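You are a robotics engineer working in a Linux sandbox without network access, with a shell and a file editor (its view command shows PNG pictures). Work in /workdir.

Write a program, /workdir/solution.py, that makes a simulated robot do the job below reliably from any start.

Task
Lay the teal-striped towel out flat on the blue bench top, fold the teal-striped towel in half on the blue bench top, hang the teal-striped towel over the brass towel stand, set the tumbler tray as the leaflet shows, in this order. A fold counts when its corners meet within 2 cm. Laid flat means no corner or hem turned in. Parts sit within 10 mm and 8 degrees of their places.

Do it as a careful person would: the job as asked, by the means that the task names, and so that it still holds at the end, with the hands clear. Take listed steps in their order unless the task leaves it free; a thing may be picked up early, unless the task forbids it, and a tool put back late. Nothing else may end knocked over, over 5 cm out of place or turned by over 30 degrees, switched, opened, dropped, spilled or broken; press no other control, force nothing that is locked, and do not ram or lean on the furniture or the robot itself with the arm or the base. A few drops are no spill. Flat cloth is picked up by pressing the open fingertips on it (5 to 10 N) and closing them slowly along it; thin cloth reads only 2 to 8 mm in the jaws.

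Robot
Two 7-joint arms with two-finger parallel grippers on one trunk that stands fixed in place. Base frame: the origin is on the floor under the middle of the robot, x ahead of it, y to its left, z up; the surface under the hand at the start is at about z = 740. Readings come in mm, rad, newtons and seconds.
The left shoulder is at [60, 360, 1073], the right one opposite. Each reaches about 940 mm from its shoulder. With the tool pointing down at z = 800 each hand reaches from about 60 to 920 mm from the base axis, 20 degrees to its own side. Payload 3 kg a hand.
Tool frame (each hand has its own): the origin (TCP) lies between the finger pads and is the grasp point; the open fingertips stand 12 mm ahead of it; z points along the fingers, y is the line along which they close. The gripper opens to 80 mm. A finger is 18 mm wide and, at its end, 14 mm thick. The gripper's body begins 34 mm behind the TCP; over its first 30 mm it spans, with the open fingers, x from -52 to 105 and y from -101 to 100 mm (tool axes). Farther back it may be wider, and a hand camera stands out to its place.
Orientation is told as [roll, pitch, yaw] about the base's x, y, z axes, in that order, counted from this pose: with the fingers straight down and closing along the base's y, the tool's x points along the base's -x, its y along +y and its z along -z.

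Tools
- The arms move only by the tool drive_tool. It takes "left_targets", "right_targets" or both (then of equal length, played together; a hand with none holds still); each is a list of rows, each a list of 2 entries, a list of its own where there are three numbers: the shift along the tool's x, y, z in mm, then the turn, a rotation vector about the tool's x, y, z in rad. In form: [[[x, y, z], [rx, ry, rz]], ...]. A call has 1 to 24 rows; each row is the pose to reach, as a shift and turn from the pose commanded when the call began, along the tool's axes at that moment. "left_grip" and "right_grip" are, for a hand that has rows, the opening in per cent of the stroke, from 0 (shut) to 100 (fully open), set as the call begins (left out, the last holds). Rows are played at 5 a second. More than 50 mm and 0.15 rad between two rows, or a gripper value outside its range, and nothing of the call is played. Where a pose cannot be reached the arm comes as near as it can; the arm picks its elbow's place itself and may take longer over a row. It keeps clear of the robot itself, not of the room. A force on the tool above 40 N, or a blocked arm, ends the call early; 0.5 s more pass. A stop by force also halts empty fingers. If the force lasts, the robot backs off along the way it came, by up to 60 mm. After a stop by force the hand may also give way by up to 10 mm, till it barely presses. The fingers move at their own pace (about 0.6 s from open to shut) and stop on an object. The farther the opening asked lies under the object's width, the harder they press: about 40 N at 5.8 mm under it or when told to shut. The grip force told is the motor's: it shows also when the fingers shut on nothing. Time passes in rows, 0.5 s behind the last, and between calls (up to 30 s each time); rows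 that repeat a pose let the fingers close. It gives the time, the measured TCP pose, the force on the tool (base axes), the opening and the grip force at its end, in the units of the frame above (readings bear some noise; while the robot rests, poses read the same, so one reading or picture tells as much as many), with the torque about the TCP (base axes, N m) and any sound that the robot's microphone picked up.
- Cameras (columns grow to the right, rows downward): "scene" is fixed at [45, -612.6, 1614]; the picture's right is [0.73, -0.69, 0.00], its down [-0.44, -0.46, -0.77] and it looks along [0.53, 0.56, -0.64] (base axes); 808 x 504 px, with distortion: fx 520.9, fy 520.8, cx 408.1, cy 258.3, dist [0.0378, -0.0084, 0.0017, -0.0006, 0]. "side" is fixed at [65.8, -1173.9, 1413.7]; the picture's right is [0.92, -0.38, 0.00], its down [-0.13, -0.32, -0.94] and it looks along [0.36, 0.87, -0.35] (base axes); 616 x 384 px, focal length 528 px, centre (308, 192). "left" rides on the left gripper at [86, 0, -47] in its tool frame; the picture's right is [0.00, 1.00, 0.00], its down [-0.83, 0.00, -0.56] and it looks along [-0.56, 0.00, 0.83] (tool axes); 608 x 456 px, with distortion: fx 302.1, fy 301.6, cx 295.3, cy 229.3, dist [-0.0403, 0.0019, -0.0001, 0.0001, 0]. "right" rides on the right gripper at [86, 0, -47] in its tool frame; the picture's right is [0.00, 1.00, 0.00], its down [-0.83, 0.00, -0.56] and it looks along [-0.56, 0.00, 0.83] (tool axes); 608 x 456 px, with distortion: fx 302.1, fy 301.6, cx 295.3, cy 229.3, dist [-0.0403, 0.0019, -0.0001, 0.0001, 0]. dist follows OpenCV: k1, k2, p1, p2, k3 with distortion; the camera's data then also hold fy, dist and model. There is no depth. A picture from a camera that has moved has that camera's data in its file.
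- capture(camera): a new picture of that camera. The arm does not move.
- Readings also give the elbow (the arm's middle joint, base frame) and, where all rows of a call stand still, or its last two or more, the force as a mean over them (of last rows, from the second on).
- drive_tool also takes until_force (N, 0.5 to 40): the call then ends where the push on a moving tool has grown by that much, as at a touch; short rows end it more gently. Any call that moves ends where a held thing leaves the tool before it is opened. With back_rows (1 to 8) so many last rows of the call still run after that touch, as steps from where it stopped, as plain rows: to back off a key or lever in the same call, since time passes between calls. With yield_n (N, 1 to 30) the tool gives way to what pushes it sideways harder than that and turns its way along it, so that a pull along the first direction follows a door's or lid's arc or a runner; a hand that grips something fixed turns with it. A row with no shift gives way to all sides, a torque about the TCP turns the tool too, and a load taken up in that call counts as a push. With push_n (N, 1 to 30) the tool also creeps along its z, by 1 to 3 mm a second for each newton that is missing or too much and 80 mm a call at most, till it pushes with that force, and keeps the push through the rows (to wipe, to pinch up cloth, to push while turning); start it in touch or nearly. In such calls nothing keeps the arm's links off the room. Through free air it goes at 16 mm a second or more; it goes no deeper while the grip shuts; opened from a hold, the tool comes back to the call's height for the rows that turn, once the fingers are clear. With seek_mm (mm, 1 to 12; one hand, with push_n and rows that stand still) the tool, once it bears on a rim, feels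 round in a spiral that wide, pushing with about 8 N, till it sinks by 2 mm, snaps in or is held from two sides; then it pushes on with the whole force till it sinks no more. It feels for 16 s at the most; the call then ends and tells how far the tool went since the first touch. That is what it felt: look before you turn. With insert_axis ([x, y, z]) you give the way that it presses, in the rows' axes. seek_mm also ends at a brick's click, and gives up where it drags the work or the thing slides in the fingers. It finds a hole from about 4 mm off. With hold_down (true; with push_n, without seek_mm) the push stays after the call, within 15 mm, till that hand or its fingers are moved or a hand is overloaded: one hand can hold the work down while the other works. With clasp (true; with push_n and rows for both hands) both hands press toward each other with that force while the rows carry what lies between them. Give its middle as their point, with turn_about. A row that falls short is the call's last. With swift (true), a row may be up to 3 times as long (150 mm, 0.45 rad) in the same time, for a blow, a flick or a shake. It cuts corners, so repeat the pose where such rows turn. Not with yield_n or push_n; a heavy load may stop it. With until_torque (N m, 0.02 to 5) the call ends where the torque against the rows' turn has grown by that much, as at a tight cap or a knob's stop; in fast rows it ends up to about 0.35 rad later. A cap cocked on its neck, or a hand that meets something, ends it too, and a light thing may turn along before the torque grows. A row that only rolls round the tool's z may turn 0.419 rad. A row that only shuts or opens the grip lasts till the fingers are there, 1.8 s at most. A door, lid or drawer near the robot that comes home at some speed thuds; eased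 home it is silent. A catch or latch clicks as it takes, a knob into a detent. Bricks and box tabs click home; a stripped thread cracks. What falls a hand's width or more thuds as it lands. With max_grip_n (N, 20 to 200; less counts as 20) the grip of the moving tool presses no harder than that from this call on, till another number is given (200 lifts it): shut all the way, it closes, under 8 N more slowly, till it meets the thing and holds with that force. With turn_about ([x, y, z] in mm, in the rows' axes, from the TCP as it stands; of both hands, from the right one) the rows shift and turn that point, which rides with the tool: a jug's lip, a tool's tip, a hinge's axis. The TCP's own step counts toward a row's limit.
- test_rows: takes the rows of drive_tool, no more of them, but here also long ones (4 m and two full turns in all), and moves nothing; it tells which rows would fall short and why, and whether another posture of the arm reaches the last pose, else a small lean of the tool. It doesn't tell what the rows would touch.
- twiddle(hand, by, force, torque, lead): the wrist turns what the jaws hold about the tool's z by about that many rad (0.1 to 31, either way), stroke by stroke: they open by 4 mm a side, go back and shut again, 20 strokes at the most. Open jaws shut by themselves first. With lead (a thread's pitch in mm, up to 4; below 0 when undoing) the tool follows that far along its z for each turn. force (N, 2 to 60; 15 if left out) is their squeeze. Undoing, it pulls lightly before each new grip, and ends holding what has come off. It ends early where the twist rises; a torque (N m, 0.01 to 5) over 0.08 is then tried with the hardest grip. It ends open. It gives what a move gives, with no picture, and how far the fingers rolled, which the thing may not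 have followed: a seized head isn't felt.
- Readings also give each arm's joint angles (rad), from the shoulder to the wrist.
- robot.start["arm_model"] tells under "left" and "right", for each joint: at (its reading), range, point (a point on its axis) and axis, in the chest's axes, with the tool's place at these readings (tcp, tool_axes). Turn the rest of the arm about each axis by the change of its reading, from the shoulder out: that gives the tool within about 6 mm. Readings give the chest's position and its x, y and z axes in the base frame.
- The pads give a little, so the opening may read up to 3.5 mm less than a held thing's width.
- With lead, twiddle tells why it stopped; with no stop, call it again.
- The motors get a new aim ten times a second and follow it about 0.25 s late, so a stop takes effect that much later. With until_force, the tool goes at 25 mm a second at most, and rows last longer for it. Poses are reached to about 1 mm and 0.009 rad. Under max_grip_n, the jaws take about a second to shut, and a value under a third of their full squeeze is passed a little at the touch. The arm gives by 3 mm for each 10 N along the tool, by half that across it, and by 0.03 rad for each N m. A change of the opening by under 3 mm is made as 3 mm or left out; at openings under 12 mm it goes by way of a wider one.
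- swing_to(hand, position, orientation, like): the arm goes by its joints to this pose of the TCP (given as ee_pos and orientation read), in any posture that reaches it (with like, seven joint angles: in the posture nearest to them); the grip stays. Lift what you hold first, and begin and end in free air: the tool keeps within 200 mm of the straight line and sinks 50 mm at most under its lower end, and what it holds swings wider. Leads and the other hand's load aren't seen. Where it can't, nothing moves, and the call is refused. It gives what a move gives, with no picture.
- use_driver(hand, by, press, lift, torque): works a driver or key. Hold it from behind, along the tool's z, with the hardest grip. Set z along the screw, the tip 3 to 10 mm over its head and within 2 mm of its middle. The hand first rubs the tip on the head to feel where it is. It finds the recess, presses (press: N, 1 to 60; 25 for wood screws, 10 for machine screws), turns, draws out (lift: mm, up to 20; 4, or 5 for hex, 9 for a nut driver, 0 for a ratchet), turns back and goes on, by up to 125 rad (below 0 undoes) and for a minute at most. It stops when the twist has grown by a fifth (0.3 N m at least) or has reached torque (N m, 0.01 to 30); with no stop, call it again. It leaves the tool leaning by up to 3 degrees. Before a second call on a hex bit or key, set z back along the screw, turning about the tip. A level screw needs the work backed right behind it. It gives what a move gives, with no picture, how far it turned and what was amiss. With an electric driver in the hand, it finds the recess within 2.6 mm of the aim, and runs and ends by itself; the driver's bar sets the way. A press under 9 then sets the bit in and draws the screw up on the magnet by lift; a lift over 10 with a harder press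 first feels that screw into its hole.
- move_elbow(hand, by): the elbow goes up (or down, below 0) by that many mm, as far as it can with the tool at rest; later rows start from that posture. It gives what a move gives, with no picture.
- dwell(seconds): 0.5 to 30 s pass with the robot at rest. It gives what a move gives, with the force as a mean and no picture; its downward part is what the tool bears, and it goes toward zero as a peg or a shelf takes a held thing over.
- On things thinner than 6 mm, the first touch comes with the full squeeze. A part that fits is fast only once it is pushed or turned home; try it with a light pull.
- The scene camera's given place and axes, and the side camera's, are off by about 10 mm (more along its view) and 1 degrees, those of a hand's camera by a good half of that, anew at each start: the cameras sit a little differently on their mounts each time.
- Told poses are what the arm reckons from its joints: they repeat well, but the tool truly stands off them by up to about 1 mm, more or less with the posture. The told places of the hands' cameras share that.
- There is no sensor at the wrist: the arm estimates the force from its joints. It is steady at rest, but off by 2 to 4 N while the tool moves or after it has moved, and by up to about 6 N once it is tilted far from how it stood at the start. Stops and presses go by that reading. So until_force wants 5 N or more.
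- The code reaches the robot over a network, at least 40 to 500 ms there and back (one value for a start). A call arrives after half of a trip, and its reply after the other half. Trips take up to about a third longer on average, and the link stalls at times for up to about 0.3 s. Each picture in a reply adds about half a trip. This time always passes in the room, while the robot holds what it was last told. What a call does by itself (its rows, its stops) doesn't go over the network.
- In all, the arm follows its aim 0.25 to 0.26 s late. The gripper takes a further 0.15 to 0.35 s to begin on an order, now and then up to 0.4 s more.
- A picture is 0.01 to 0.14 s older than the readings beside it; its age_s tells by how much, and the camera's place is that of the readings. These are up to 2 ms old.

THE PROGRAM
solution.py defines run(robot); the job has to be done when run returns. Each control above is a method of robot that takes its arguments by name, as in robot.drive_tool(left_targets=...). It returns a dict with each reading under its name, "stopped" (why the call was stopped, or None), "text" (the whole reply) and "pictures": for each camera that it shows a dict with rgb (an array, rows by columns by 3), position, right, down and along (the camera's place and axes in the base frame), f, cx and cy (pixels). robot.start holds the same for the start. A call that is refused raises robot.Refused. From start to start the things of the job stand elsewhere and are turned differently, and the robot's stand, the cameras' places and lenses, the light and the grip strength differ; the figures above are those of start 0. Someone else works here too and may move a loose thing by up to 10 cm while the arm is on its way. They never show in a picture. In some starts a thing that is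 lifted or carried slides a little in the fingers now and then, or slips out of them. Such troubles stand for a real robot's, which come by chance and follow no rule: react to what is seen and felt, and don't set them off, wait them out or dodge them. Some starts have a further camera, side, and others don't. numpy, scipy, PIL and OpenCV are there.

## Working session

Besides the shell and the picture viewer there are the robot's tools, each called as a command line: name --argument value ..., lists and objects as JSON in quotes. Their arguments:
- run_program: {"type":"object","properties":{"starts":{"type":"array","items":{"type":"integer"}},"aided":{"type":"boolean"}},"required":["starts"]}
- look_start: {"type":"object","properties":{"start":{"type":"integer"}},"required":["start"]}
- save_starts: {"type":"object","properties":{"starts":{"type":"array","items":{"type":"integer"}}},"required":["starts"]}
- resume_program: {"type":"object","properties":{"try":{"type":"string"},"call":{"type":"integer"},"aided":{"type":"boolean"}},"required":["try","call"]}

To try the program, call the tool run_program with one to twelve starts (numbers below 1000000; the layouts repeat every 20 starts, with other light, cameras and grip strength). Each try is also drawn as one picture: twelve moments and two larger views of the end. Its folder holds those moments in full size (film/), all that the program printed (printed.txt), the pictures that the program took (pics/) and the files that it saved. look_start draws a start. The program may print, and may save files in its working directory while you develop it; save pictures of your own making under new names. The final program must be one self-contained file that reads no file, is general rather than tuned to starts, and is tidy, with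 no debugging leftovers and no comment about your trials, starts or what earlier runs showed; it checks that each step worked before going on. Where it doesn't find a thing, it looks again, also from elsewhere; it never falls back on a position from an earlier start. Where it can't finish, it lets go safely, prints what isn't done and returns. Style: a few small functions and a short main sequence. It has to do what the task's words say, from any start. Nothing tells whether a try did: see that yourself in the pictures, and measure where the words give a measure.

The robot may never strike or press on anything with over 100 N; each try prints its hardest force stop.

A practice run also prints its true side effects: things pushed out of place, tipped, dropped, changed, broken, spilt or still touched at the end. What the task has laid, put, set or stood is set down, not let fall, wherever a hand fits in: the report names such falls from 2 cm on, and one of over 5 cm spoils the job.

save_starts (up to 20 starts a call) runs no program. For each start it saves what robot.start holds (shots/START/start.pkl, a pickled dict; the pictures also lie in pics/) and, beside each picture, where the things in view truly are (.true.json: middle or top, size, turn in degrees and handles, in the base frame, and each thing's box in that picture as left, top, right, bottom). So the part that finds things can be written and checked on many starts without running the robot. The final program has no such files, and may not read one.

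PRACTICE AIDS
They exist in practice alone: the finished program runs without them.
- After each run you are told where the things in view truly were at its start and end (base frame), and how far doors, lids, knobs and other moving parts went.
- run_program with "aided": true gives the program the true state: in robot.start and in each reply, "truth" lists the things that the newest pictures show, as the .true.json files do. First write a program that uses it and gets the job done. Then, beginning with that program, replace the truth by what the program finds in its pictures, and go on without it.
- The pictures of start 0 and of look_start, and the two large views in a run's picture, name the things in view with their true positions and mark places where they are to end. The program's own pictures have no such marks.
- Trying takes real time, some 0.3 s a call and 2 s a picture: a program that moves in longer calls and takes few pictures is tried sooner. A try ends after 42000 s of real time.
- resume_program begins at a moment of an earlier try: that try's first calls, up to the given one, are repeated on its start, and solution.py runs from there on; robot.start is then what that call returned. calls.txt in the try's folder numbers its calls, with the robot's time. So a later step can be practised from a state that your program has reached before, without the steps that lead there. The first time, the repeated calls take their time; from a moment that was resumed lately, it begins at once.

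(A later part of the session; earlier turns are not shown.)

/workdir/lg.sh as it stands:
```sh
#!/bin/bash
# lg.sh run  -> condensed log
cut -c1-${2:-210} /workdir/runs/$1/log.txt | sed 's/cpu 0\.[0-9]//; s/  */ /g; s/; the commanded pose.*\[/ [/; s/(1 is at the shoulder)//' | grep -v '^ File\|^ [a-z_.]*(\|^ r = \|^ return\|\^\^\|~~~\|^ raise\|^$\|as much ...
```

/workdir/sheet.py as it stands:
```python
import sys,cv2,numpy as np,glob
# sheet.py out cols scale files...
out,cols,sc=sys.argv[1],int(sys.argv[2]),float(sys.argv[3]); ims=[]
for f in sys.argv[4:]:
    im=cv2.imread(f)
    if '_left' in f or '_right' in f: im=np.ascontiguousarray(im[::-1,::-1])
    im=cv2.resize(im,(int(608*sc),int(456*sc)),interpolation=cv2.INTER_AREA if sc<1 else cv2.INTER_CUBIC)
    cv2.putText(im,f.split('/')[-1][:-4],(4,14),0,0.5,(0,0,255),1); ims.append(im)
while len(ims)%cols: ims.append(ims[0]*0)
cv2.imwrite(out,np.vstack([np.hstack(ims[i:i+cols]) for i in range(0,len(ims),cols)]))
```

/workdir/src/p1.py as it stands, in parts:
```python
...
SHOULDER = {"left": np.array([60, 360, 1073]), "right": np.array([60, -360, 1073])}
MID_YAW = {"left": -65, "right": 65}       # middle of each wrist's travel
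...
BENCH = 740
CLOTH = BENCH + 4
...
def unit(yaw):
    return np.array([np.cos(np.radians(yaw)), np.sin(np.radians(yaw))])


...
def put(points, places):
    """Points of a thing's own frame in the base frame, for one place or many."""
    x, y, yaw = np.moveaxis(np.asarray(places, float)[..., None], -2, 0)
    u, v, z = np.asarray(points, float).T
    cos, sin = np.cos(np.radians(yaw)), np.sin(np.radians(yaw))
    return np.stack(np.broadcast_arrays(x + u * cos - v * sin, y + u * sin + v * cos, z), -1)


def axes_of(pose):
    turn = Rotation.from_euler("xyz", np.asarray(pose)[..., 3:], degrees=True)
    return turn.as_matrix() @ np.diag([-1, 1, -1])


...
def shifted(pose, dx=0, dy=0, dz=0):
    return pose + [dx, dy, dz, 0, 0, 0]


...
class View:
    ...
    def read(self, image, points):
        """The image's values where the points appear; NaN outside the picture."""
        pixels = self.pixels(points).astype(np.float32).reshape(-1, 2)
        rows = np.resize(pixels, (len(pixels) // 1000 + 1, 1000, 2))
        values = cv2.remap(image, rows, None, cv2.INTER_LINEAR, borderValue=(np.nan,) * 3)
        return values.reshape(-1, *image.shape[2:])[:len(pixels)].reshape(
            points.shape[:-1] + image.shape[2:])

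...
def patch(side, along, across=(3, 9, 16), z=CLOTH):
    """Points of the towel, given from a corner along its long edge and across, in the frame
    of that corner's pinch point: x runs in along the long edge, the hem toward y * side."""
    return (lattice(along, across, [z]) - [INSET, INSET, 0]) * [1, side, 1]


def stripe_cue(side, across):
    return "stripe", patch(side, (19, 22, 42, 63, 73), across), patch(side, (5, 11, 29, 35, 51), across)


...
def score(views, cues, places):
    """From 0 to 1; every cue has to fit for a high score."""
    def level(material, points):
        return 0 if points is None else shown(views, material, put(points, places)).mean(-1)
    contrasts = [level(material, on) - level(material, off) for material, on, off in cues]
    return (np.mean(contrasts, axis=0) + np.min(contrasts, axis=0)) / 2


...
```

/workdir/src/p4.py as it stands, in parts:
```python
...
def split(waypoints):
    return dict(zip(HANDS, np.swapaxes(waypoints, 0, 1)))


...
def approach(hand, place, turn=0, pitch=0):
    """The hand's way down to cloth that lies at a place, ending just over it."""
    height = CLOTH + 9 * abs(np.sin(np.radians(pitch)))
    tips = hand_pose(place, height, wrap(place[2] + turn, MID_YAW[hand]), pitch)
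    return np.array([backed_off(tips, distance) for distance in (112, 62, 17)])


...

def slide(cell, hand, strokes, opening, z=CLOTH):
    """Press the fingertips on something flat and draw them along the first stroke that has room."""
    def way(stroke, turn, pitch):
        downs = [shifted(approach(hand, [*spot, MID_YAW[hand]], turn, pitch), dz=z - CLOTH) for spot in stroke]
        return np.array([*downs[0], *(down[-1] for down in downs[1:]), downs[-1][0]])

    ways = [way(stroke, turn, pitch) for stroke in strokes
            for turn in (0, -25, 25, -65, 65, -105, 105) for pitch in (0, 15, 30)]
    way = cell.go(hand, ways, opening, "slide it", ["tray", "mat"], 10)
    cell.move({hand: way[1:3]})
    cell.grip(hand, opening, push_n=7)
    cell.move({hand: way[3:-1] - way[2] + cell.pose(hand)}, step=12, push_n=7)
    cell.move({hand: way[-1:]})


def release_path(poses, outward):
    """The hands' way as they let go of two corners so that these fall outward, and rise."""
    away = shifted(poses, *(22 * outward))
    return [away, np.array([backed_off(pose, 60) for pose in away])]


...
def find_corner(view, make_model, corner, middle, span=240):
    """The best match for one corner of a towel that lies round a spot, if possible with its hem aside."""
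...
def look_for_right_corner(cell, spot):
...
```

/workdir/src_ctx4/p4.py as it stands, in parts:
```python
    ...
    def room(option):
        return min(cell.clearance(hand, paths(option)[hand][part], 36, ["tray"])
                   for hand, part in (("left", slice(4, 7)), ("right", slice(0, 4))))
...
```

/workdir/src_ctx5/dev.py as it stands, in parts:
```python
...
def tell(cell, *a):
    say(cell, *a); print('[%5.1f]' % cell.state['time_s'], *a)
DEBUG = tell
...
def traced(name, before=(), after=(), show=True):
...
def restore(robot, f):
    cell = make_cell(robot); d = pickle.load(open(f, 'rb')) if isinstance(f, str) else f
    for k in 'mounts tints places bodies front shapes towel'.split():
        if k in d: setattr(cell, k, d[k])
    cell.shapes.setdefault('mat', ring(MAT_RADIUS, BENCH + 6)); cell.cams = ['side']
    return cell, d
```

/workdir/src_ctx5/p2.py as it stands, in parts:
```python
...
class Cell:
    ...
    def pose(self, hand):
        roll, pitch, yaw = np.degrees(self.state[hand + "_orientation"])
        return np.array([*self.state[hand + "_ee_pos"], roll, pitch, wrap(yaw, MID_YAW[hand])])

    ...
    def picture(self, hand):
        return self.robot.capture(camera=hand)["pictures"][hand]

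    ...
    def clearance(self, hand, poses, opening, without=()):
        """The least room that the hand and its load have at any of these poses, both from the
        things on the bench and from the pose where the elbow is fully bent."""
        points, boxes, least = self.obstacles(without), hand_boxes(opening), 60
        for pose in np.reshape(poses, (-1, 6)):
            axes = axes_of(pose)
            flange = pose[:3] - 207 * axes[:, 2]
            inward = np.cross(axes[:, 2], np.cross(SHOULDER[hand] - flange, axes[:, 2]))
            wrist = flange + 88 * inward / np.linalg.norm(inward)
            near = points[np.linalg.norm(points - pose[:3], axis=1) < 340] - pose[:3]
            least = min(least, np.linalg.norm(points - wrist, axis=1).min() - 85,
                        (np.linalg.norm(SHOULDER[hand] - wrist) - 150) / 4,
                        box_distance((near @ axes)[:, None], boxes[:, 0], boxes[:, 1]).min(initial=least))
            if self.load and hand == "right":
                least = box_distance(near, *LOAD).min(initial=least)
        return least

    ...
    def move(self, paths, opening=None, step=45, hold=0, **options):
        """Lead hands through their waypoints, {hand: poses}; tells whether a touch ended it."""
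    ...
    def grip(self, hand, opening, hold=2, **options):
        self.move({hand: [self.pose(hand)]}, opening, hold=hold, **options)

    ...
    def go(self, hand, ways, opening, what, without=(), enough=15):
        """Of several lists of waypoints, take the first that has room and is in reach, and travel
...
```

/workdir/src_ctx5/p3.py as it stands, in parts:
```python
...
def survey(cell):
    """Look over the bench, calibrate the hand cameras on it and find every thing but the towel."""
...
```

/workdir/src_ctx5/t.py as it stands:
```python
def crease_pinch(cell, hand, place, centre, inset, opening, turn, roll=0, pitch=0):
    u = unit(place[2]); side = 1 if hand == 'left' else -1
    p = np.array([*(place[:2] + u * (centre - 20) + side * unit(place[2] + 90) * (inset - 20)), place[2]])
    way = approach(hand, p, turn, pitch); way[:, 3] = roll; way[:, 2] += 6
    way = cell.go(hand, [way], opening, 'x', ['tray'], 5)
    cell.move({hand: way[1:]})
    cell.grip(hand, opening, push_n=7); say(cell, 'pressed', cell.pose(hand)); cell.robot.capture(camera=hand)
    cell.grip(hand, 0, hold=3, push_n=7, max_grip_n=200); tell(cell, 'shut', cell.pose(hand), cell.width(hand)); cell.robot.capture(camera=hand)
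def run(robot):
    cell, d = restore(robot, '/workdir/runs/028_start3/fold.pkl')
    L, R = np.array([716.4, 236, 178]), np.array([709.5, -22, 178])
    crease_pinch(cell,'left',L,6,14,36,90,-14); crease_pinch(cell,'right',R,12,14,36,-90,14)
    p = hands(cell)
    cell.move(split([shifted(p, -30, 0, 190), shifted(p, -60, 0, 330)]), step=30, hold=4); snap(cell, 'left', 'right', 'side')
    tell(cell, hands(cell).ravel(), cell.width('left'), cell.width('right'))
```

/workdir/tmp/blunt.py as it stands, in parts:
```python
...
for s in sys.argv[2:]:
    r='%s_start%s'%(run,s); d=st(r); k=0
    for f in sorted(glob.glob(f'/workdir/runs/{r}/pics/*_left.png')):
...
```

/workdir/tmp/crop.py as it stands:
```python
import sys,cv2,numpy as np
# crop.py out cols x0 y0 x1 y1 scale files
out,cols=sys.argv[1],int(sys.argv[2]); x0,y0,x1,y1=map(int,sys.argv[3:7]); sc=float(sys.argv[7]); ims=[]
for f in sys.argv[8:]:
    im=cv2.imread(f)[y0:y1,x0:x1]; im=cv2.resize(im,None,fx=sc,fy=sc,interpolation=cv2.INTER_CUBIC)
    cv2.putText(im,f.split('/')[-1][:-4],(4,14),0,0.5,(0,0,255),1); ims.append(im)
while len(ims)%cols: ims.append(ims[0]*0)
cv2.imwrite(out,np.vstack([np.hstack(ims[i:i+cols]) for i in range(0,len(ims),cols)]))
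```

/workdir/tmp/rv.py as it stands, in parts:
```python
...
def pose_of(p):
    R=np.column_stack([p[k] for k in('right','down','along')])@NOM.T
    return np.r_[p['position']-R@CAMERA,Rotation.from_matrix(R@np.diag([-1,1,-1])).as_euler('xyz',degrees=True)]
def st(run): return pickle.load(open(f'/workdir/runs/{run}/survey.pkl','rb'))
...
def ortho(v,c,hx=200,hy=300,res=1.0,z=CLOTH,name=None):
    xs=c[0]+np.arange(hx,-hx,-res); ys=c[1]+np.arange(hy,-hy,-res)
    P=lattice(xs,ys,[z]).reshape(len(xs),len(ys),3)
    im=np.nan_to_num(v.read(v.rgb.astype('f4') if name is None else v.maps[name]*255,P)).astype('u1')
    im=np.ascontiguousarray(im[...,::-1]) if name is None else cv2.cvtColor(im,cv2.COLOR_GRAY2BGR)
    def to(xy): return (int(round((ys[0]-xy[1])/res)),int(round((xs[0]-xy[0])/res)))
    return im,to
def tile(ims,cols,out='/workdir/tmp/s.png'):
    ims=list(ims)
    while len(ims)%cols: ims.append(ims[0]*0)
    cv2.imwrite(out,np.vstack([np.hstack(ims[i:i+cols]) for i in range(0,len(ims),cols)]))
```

View /workdir/tmp/s.png

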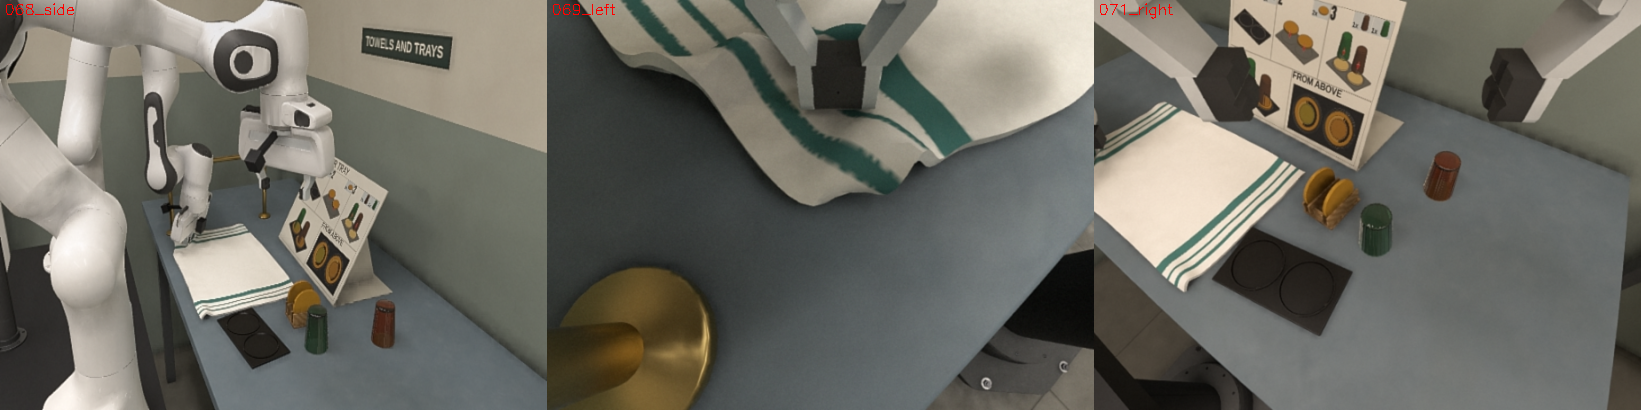

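```bash
cd /workdir && python3 - <<'E'
p=open('src/p4.py').read()
p=p.replace('''    cell.grip(hand, opening, push_n=7)
    cell.move({hand: way[3:-1] - way[2] + cell.pose(hand)}, step=12, push_n=7)
''','''    press = {"push_n": 7, "insert_axis": (-axes_of(way[2])[2]).tolist()}
    cell.grip(hand, opening, **press); DEBUG(cell, cell.pose(hand), cell.state[hand + "_contact_force"], cell.state["text"][:300])
    for p in way[3:-1] - way[2] + cell.pose(hand):
        cell.move({hand: [p]}, step=12, **press); DEBUG(cell, cell.pose(hand), cell.state[hand + "_contact_force"]); cell.picture(hand)
''')
open('src/p4.py','w').write(p)
E
./make.sh src/dev.py src/t.py
```

```text
1365 solution.py
```

resume_program --try "028_start0" --call 43

```text
start 0: the program ran to its end; ended at 120 s after 43 calls; force stops 0; side effects: none; picture: runs/038_start0/film.png
truly, at the start (base frame, mm): 
truly, at the end (base frame, mm): 
[ 72.7] flat [0.69, 0.96, 0.85, 0.8] [31.  7. 31. 12.] [28.  8.  6.  6.] [339. 348. 321. -90. 566. 350. 575. -91.]
[ 78.8] [340. 326. 758.   0.  15. -40.] [-1.6, 0.6, 2.0] time_s: 78.8
left_ee_pos: [340.4, 325.8, 758.2]
left_orientation: [0.0, 0.262, -0.696]
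left_contact_force: [-1.6, 0.6, 2.0]
left_mean force: [-0.46, 0.57, 0.84]
left_torque: [0.22, -0.19, 0.28]
left_width: 0.0
left_gripper_force: 28.9
left_joint angles: [0.14, 0.236, -0.049, 2.868, -0.499, 0.288, -0
[ 80.8] [384. 283. 757.   0.  15. -40.] [-2.7, 2.5, 7.3]
[ 83.2] [343. 325. 757.   0.  15. -40.] [-0.1, -0.5, 6.7]
[ 88.8] flat [0.66, 0.95, 0.84, 0.8] [34.  7. 34. 14.] [33.  6.  6.  4.] [343. 348. 322. -90. 567. 350. 575. -91.]
[ 95.2] [345. 322. 758.   0.  15. -40.] [-1.1, 2.2, 3.5] time_s: 95.2
left_ee_pos: [345.4, 322.1, 757.7]
left_orientation: [0.005, 0.257, -0.693]
left_contact_force: [-1.1, 2.2, 3.5]
left_mean force: [-0.83, 1.86, 0.68]
left_torque: [-0.02, -0.16, 0.3]
left_width: 0.0
left_gripper_force: 29.0
left_joint angles: [0.117, 0.244, -0.023, 2.852, -0.517, 0.293,
[ 97.2] [394. 276. 757.   0.  15. -40.] [-4.0, 3.1, 9.7]
[ 99.4] [347. 321. 757.   0.  14. -40.] [1.0, -3.0, 8.1]
[105.2] flat [0.66, 0.96, 0.85, 0.8] [35.  6. 35. 17.] [35.  6.  4.  6.] [344. 345. 321. -91. 566. 350. 575. -91.]
[112.7] [340. 314. 760.  -0.  30. -90.] [-0.7, 0.4, 2.1] time_s: 112.7
left_ee_pos: [340.3, 313.9, 759.6]
left_orientation: [-0.003, 0.52, -1.571]
left_contact_force: [-0.7, 0.4, 2.1]
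left_mean force: [-0.59, 0.01, 1.47]
left_torque: [0.14, 0.03, 0.17]
left_width: 0.0
left_gripper_force: 28.6
left_joint angles: [0.134, 0.262, 0.127, 2.791, -1.185, 0.579, 
[114.6] [389. 267. 759.  -0.  30. -90.] [-2.7, 1.7, 4.8]
[117.0] [342. 313. 758.   0.  30. -90.] [0.7, -2.8, 6.6]
```

resume_program --try "028_start9" --call 43

```text
start 9: the program ran to its end; ended at 74 s after 13 calls; force stops 0; side effects: none; picture: runs/039_start9/film.png
truly, at the start (base frame, mm): 
truly, at the end (base frame, mm): 
[ 69.0] flat [0.83, 0.87, 0.86, 0.78] [71.  7. 71. 36.] [21.  6.  5.  7.] [274. 397. 267. -54. 458. 427. 514. -11.]
[ 73.2] SETBACK an arm did not reach its pose slide>move
```

```bash
cd /workdir && python3 sheet.py tmp/s.png 4 0.66 $(ls runs/038_start0/pics/*_left.png | tail -9) $(ls runs/039_start9/pics/*.png | tail -3); cat runs/039_start9/log.txt | cut -c1-300 | grep -v locate | head -20; tail -8 runs/039_start9/calls.txt
```

```text
    no reach: left hand would fall short: row 7 (row 7: the arm would meet the robot's body; short by 4.0 mm and 0.0 rad; another posture of the arm reaches the last pose)
[ 69.0] flat [0.83, 0.87, 0.86, 0.78] [71.  7. 71. 36.] [21.  6.  5.  7.] [274. 397. 267. -54. 458. 427. 514. -11.]
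[ 73.2] SETBACK an arm did not reach its pose slide>move
[ 73.2] Traceback (most recent call last):
  File "solution.py", line 1363, in run
    try: slide(cell, HANDS[i % 2], [(a, a + size * inward, a)], 0)
         ~~~~~^^^^^^^^^^^^^^^^^^^^^^^^^^^^^^^^^^^^^^^^^^^^^^^^^^^^
  File "solution.py", line 1304, in g
    r = f(cell, *a, **k)
  File "solution.py", line 754, in slide
    cell.move({hand: way[1:3]})
    ~~~~~~~~~^^^^^^^^^^^^^^^^^^
  File "solution.py", line 522, in move
    raise OutOfReach("an arm did not reach its pose")
<run_path>.OutOfReach: an arm did not reach its pose

49 69.0 s drive_tool
50 69.1 s capture
51 69.5 s test_rows
52 72.2 s drive_tool
53 73.2 s drive_tool
54 73.3 s capture
55 73.5 s capture
56 73.7 s capture
```

View /workdir/tmp/s.png

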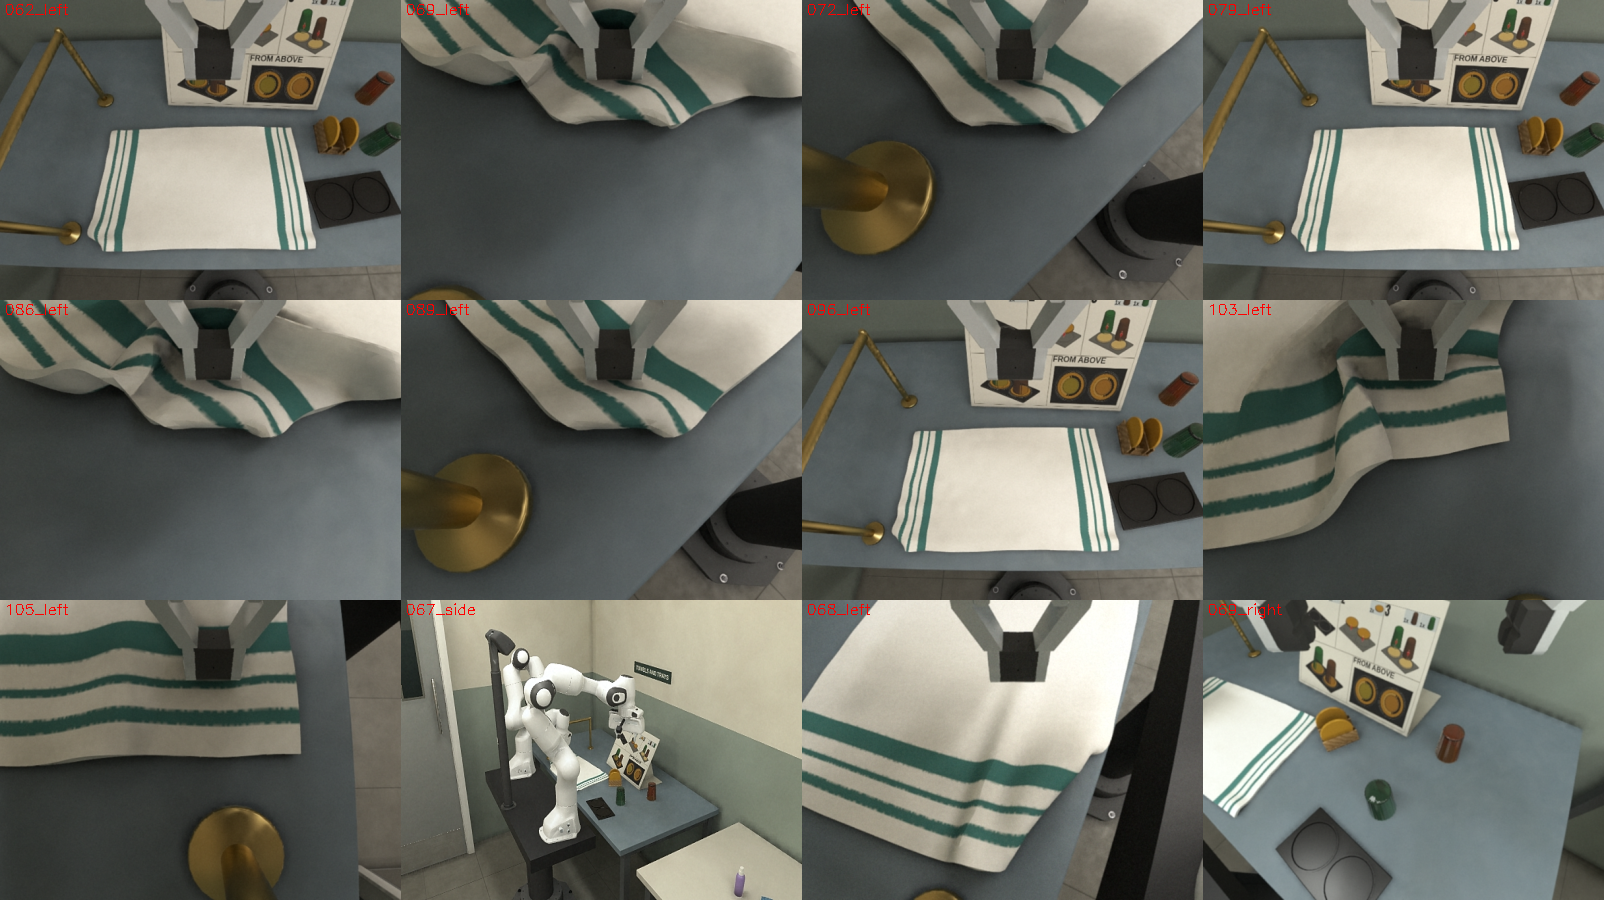

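```bash
cd /workdir && cat > tmp/w.py <<'E'
exec(open('/workdir/tmp/rv.py').read())
def wd(hand,pose):
    axes = axes_of(pose); flange = pose[:3] - 207 * axes[:, 2]
    inward = np.cross(axes[:, 2], np.cross(SHOULDER[hand] - flange, axes[:, 2]))
    wrist = flange + 88 * inward / np.linalg.norm(inward); return np.linalg.norm(SHOULDER[hand] - wrist)
p=pose_of(pic('/workdir/runs/039_start9/pics/068_left.png')); print(p, wd('left',p))
for q in ([340,326,758,0,15,-40],[340,314,760,0,30,-90],[294,-255,774,0,32,90],[282,-54,774,0,0,90],[282,384,774,0,44,-90]): print(q, wd('left' if q[1]>0 else 'right',np.array(q,float)))
E
python3 tmp/w.py; ./lg.sh 028_start6 330 | grep -v locate | head -24; ./lg.sh 028_start11 260 | grep -v locate | head -12
```

```text
[294.2 307.6 826.6   0.2  14.7 -64.8] 190.96106414439788
[340, 326, 758, 0, 15, -40] 260.46920896197184
[340, 314, 760, 0, 30, -90] 257.2756113713552
[294, -255, 774, 0, 32, 90] 252.7620743686734
[282, -54, 774, 0, 0, 90] 304.2887108905838
[282, 384, 774, 0, 44, -90] 205.9837086954807
[ 9.3] survey L [ 535. 188. 1097. 0. 2. -60.] 80.1 R [ 535. -346. 1098. -0. 2. 60.] 80.1 cpu 4.0
[ 9.3] CHECKPOINT survey
[ 19.1] flat [0.82, 0.57, 0.42, 0.39] [308. 302. 302. 308.] [ 331. 81. 296. -123. 348. 79. 278. -114.]
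 no reach: left hand would fall short: row 8 (row 8: the arm would meet the other arm; short by 11.0 mm and 0.0 rad; another posture of the arm reaches the last pose)
[ 19.1] plan_flat [396. -38. 0.] L [ 353. -67. 1134. 0. 9. 0.] 0.0 R [ 421. -377. 1120. -0. -0. 32.] 80.1 
[ 33.1] pinch left L [ 331. 77. 756. 0. 0. -101.] 5.2 R [ 421. -378. 1120. -0. -0. 32.] 80.1 
[ 44.2] slide right L [331. 113. 827. -0. 0. -90.] 5.2 R [248. -96. 853. 0. 0. 65.] 0.0 
[ 53.1] pinch right L [331. 113. 827. -0. 0. -90.] 5.2 R [ 262. -104. 756. 0. -0. 52.] 4.5 
[ 57.1] carry False L [ 496. 158. 1121. -0. 0. -90.] 5.2 R [ 496. -232. 1119. 0. 0. 90.] 3.8 
[ 58.9] carry False L [ 496. 180. 1120. 0. -0. -90.] 4.9 R [ 496. -256. 1119. -0. -0. 90.] 3.8 
[ 61.7] carry False L [ 580. 177. 1030. 20. 39. -90.] 5.2 R [ 581. -252. 1032. -20. 32. 91.] 3.5 
[ 66.5] carry False L [294. 180. 771. 0. 40. -90.] 5.2 R [ 294. -255. 772. 0. 32. 90.] 3.5 
[ 69.0] SETBACK an arm did not reach its pose repeat>flat_step>spread>release>move
[ 69.0] Traceback (most recent call last):
 if step(cell): return
<run_path>.OutOfReach: an arm did not reach its pose
[ 8.2] survey L [ 534. 187. 1097. 0. 2. -60.] 80.0 R [ 536. -347. 1097. 0. 2. 60.] 80.0 cpu 4.6
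[ 8.2] CHECKPOINT survey
[ 17.1] flat [0.86, 0.86, 0.46, 0.5] [299. 313. 313. 299.] [322. 288. 276. 95. 391. 256. 316. 77.]
[ 17.1] plan_flat [386. 165. 0.] L [ 351. 130. 1135. -0. 9. -0.] 0.0 R [ 420. -378. 1120. 0. 0. 32.] 80.0 
[ 26.6] pinch left L [ 320. 281. 758. 0. 20. -100.] 3.6 R [ 420. -378. 1120. 0. 0. 32.] 80.0 
 no reach: right hand would fall short: row 2, 3 (row 2: the arm would meet the other arm; short by 18.0 mm and 0.07 rad; another posture of the arm reaches the last pose)
 no reach: right hand would fall short: row 2, 3 (row 2: the arm would meet the other arm; short by 18.0 mm and 0.07 rad; another posture of the arm reaches the last pose)
 no reach: right hand would fall short: row 2, 3, 4, 5 (row 2: the arm would meet the other arm; short by 7.0 mm and 0.052 rad; another posture of the arm reaches the last pose)
 no reach: right hand would fall short: row 1, 2, 3, 4 (row 1: the arm would meet the other arm; short by 22.0 mm and 0.07 rad; no clear posture reaches the last pose from here; it does with the tool turned by [-0.052, 0.262, -0.035] rad about the base axes
 no reach: right hand would fall short: row 1, 2, 3, 4 (row 1: the arm would meet the other arm; short by 22.0 mm and 0.07 rad; no clear posture reaches the last pose from here; it does with the tool turned by [-0.052, 0.262, -0.035] rad about the base axes
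 no reach: right hand would fall short: row 1, 2, 3, 4, 5 (row 1: the arm would meet the other arm; short by 16.0 mm and 0.052 rad; no clear posture reaches the last pose from here; it does with the tool turned by [-0.052, 0.262, -0.035] rad about the base 
 no reach: right hand would fall short: row 1, 2, 3, 4 (row 1: the arm would meet the other arm; short by 40.0 mm and 0.105 rad; no clear posture reaches the last pose from here; it does with the tool turned by [0.14, 0.209, -0.087] rad about the base axes)
```

```bash
cd /workdir && ./lg.sh 028_start15 200 | grep -v "no reach" | sed -n '10,48p'; ls runs/028_start15/pics/*t.png | sed -n '11,30p' | xargs -n1 basename | tr '\n' ' '; python3 sheet.py tmp/s.png 4 0.66 $(ls runs/028_start15/pics/*t.png | sed -n '11,22p')
```

```text
[ 22.8] plan_flat [486. 66. 0.] L [ 451. 31. 1134. 0. 9. 0.] 0.0 R [ 420. -378. 1120. -0. 0. 32.] 80.0 
 locate striped [ 496. 131. -102.] 240 -> [ 487.7 126. -114.2] 0.82
 locate striped [496. -69. 78.] 240 -> [413.5 -70.8 72.2] 0.91
 locate striped [ 488. 126. -114.] 30 -> [ 482.5 119.5 -116.5] 0.98
[ 35.0] pinch left L [ 484. 118. 756. 0. 0. -117.] 4.6 R [ 420. -378. 1120. -0. 0. 32.] 80.0 
 locate striped [413. -31. 78.] 160 -> [414.4 -64.8 76.4] 0.98
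[ 50.2] slide right L [487. 212. 826. -0. 0. -90.] 4.4 R [359. -58. 854. 0. 0. 65.] 0.0 
 locate striped [361. -18. 78.] 160 -> [377.4 -61.6 67.8] 0.92
 locate striped [377. -62. 68.] 30 -> [377.2 -55.9 66.8] 0.96
[ 60.5] pinch right L [487. 212. 826. -0. 0. -90.] 4.4 R [378. -55. 764. 0. 0. 67.] 4.6 
[ 65.0] carry False L [ 586. 261. 1120. 0. 0. -90.] 4.4 R [ 586. -130. 1118. 0. 0. 89.] 4.4 
[ 67.2] carry False L [ 586. 286. 1120. 0. -0. -90.] 4.4 R [ 586. -153. 1120. -0. -0. 90.] 4.4 
[ 70.2] carry False L [ 670. 282. 1030. 20. 43. -90.] 4.4 R [ 671. -151. 1030. -20. 0. 90.] 4.4 
[ 75.3] carry False L [384. 286. 771. 0. 44. -90.] 4.4 R [ 385. -150. 771. -1. -0. 90.] 4.4 
[ 78.4] release L [360. 243. 815. -0. 44. -90.] 44.4 R [ 361. -152. 832. 0. -0. 90.] 44.4 
 locate teal [ 486. 166. -102.] 240 -> [330. 204.1 -80.3] 0.88
 locate teal [486. -34. 78.] 240 -> [ 453.3 -161.9 74.6] 0.44
 locate teal [486. -34. 78.] 240 -> [ 380.5 -156. 150.7] 0.53
 locate teal [ 486. 166. -102.] 240 -> [583.7 238. -87.8] 0.82
 locate teal [486. -34. 78.] 240 -> [ 511.6 -182. 73.1] 0.84
[ 86.4] flat [0.88, 0.53, 0.82, 0.84] [ 83. 124. 67. 124.] [ 330. 204. 380. -156. 584. 238. 512. -182.]
[ 86.4] plan_flat [486. 66. 0.] L [ 443. 68. 1134. 0. 9. 0.] 0.0 R [ 421. -377. 1120. 0. 0. 33.] 80.0 
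 locate striped [ 486. 166. -102.] 240 -> [331. 200.9 -78.8] 0.87
 locate striped [486. -34. 78.] 240 -> [337.7 129.3 67. ] 0.58
 locate striped [486. -34. 78.] 240 -> [329.3 201.1 2.3] 0.98
 locate striped [331. 201. -79.] 30 -> [330.2 199.3 -79.8] 0.93
[ 97.7] pinch left L [332. 199. 756. 0. 0. -80.] 4.4 R [ 421. -377. 1121. 0. 0. 33.] 80.0 
[105.2] SETBACK there is no room to look at the towel repeat>flat_step>take_near_edge>look_for_right_corner>go>choose
[105.2] Traceback (most recent call last):
 if step(cell): return
 view, grasp = look_for_right_corner(cell, right.place if right.score > 0.6 else aside[:2] - [0, 300])
 way = choose(ways, lambda way: self.clearance(hand, between(way, 25), opening, without),
 usable, what, enough)
<run_path>.OutOfReach: there is no room to look at the towel
019_left.png 025_left.png 034_right.png 045_right.png 048_right.png 067_left.png 072_left.png 101_left.png 103_right.png 
```

View /workdir/tmp/s.png

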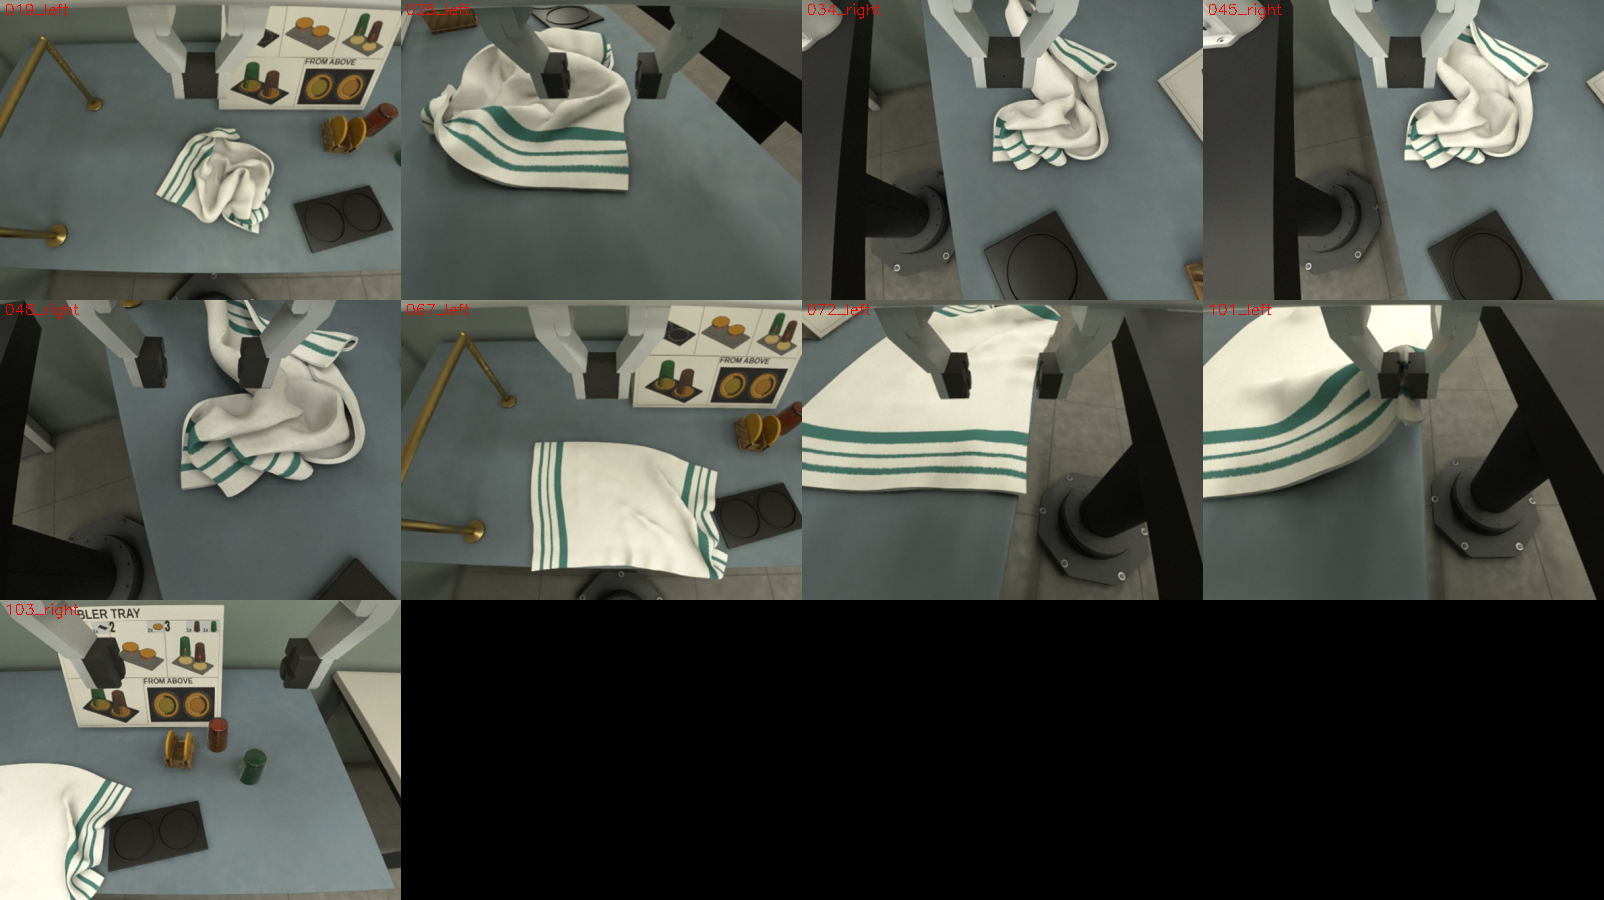

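```bash
cd /workdir && python3 - <<'E'
p=open('src/p4.py').read()
a=p.index('def slide(cell'); b=p.index('def release_path')
p=p[:a]+'''def slide(cell, hand, strokes, opening, z=CLOTH, turns=(0, -25, 25, -65, 65, -105, 105)):
    """Press the fingertips on something flat and draw them along the first stroke that has room."""
    def way(stroke, turn, pitch):
        downs = [shifted(approach(hand, [*spot, MID_YAW[hand]], turn, pitch), dz=z - CLOTH) for spot in stroke]
        return np.array([*downs[0], *(down[-1] for down in downs[1:]), downs[-1][0]])

    ways = [way(stroke, turn, pitch) for stroke in strokes for turn in turns for pitch in (0, 15, 30)]
    way = cell.go(hand, ways, opening, "slide it", ["tray", "mat"], 10)
    cell.move({hand: way[1:3]})
    downward = -axes_of(way[2])[2]
    cell.grip(hand, opening, hold=4, push_n=7, insert_axis=downward.tolist())
    cell.move({hand: way[3:-1] - way[2] + cell.pose(hand)}, step=12, push_n=7, insert_axis=downward.tolist())
    cell.move({hand: way[-1:]})


'''+p[b:]
open('src/p4.py','w').write(p)
p=open('src/p2.py').read()
p=p.replace('(np.linalg.norm(SHOULDER[hand] - wrist) - 150) / 4','(np.linalg.norm(SHOULDER[hand] - wrist) - 195) / 2')
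open('src/p2.py','w').write(p)
E
cat > src/t.py <<'E'
def run(robot):
    cell, d = restore(robot, '/workdir/runs/028_start15/survey.pkl'); traced('slide')
    import shutil; shutil.copy('/workdir/runs/028_start15/survey.pkl', 'survey.pkl')
    view, grasp = look_for_right_corner(cell, np.array([413, -71.]))
    for k in range(2):
        tell(cell, grasp.place, 'bare %.2f' % score([view], [stripe_cue(-1, (20, 28, 36, 44))], grasp.place))
        tip, shift = put(patch(-1, [18], [1]), grasp.place)[0, :2], 35 * unit(grasp.place[2] + 90)
        slide(cell, "right", [(tip, tip + shift)], 0, turns=[grasp.place[2] - 90 - 65])
        view, grasp = look_for_right_corner(cell, tip + shift)
    tell(cell, grasp.place, 'bare %.2f' % score([view], [stripe_cue(-1, (20, 28, 36, 44))], grasp.place))
E
./make.sh src/dev.py src/t.py; grep -n "capture" runs/028_start15/calls.txt | sed -n 9,14p
```

```text
1349 solution.py
16:16 23.1 s capture
20:20 29.2 s capture
27:27 40.9 s capture
36:36 52.5 s capture
39:39 55.2 s capture
53:53 86.7 s capture
```

resume_program --try "028_start15" --call 27

```text
start 15: the program ran to its end; ended at 74 s after 21 calls; force stops 0; side effects: service towel is still touched; picture: runs/040_start15/film.png
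truly, at the start (base frame, mm): 
truly, at the end (base frame, mm): 
[ 43.4] [415. -65.  75.] bare -0.09
[ 58.0] [382. -57.  68.] bare 0.41
[ 73.5] [350. -47.  58.] bare 0.50
```

```bash
cd /workdir && r=$(ls -d runs/*_start15 | tail -1); python3 tmp/crop.py tmp/s.png 3 150 80 470 330 1.7 $(ls $r/pics/*_right.png | tail -3)
```

```text
(no output)
```

View /workdir/tmp/s.png

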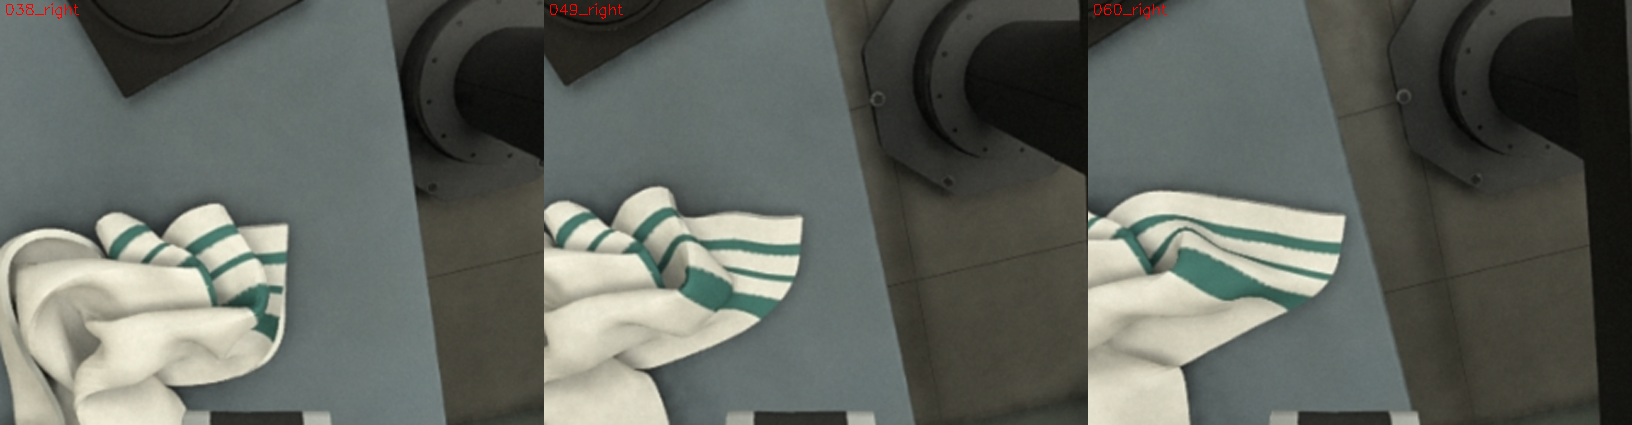

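```bash
cd /workdir && cat > tmp/bare.py <<'E'
exec(open('/workdir/tmp/rv.py').read())
ims=[]; run=sys.argv[1]
for s in sys.argv[2:]:
    r='%s_start%s'%(run,s); d=st(r)
    for f in sorted(glob.glob(f'/workdir/runs/{r}/pics/*_right.png')):
        n=int(f.split('/')[-1][:3]); p=pose_of(pic(f))
        if 13<n<62 and 930<p[2]<1010 and abs(p[4]-10)<2:
            v=view(r,n,0); ax=v.axes[:,2]; c=v.origin+ax*(BENCH-v.origin[2])/ax[2]
            m=find_corner(v,tip_model,NEAR_RIGHT,c[:2]+[0,140],160)
            b=score([v],[stripe_cue(-1,(20,28,36,44))],m.place); b2=score([v],[stripe_cue(-1,(36,44,52))],m.place)
            im,to=ortho(v,m.place,90,90,0.75); cv2.circle(im,to(m.place),3,(0,0,255),-1)
            cv2.putText(im,'%s f%.2f b%.2f %.2f x%d'%(s,m.score,b,b2,m.place[0]-d['front']),(2,12),0,0.45,(0,0,255),1); ims.append(im)
tile(ims,7)
E
python3 tmp/bare.py 028 0 1 3 5 6 7 9 11 12 15 16 17; ./lg.sh 028_start5 260 | grep -v locate | sed -n '14,26p';  ./lg.sh 028_start12 200 | grep -v "locate\|no reach" | tail -12
```

```text
[ 77.4] flat [0.83, 0.85, 0.78, 0.75] [2. 6. 3. 6.] [ 267. 167. 313. -269. 523. 192. 564. -247.]
[ 86.0] slide left L [420. 149. 845. 0. 30. -65.] 70.0 R [ 420. -378. 1120. 0. -0. 32.] 80.0 
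[ 90.3] flat [0.83, 0.86, 0.79, 0.74] [1. 6. 0. 6.] [ 265. 187. 312. -254. 522. 214. 563. -226.]
[ 90.3] CHECKPOINT flat
[ 93.7] hem_shift [-50. 60.] L [ 400. -180. 1086. 0. 9. 0.] 0.0 R [ 420. -378. 1121. -0. 0. 33.] 80.0 
[102.6] slide left L [375. -68. 851. -0. 0. -65.] 70.0 R [ 420. -378. 1121. 0. 0. 33.] 80.0 
[106.6] hem_shift L [ 349. -120. 1087. -0. 9. 0.] 0.0 R [ 420. -378. 1120. -0. -0. 32.] 80.0 
[114.8] pinch left L [ 266. -192. 756. 0. -0. 8.] 4.3 R [ 419. -378. 1120. -0. -0. 32.] 80.0 
[128.5] pinch right L [ 266. -191. 797. -30. -0. 8.] 4.2 R [ 502. -184. 757. -0. 10. 186.] 4.0 
 no reach: left hand would fall short: row 2, 3, 4, 5, 6, 7, 8, 16 (row 2: the arm would meet the robot's body; short by 7.0 mm and 1.99 rad; another posture of the arm reaches the last pose) right hand would fall short: row 2, 3, 6, 7, 8 (row 2: joint 7 at
 no reach: left hand would fall short: row 2, 3, 4, 5, 6, 7, 8, 16 (row 2: the arm would meet the robot's body; short by 7.0 mm and 1.99 rad; another posture of the arm reaches the last pose) right hand would fall short: row 2, 3, 6, 7, 8, 16 (row 2: joint 
 no reach: left hand would fall short: row 2, 3, 4, 5, 6, 7, 8 (row 2: the arm would meet the robot's body; short by 7.0 mm and 1.99 rad; another posture of the arm reaches the last pose) right hand would fall short: row 2, 3, 6, 7, 8 (row 2: joint 7 at its
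[128.5] SETBACK there is no room to fold the towel repeat>fold_step>plan_fold>choose
[ 52.1] release L [361. 326. 832. -0. 5. -90.] 44.2 R [ 360. -105. 831. -0. -0. 90.] 43.8 
[ 58.4] flat [0.89, 0.8, 0.85, 0.84] [11. 9. 1. 11.] [ 374. 316. 372. -115. 631. 326. 622. -116.]
[ 67.0] slide left L [366. 332. 855. 0. -0. -65.] 0.0 R [ 422. -376. 1122. -0. 0. 33.] 79.8 
[ 71.5] flat [0.9, 0.68, 0.85, 0.84] [1. 7. 3. 7.] [ 369. 328. 372. -111. 625. 328. 623. -113.]
[ 79.8] slide left L [491. 349. 853. 0. 0. -65.] 70.0 R [ 420. -378. 1120. 0. 0. 33.] 79.8 
[ 84.4] flat [0.91, 0.65, 0.85, 0.82] [1. 7. 1. 7.] [362. 348. 370. -93. 620. 351. 621. -91.]
[ 84.4] CHECKPOINT flat
[ 87.2] SETBACK there is no room to take the hem repeat>fold_step>hem_shift>choose
[ 87.2] Traceback (most recent call last):
 if step(cell): return
 shift = hem_shift(cell, near, far)
<run_path>.OutOfReach: there is no room to take the hem
```

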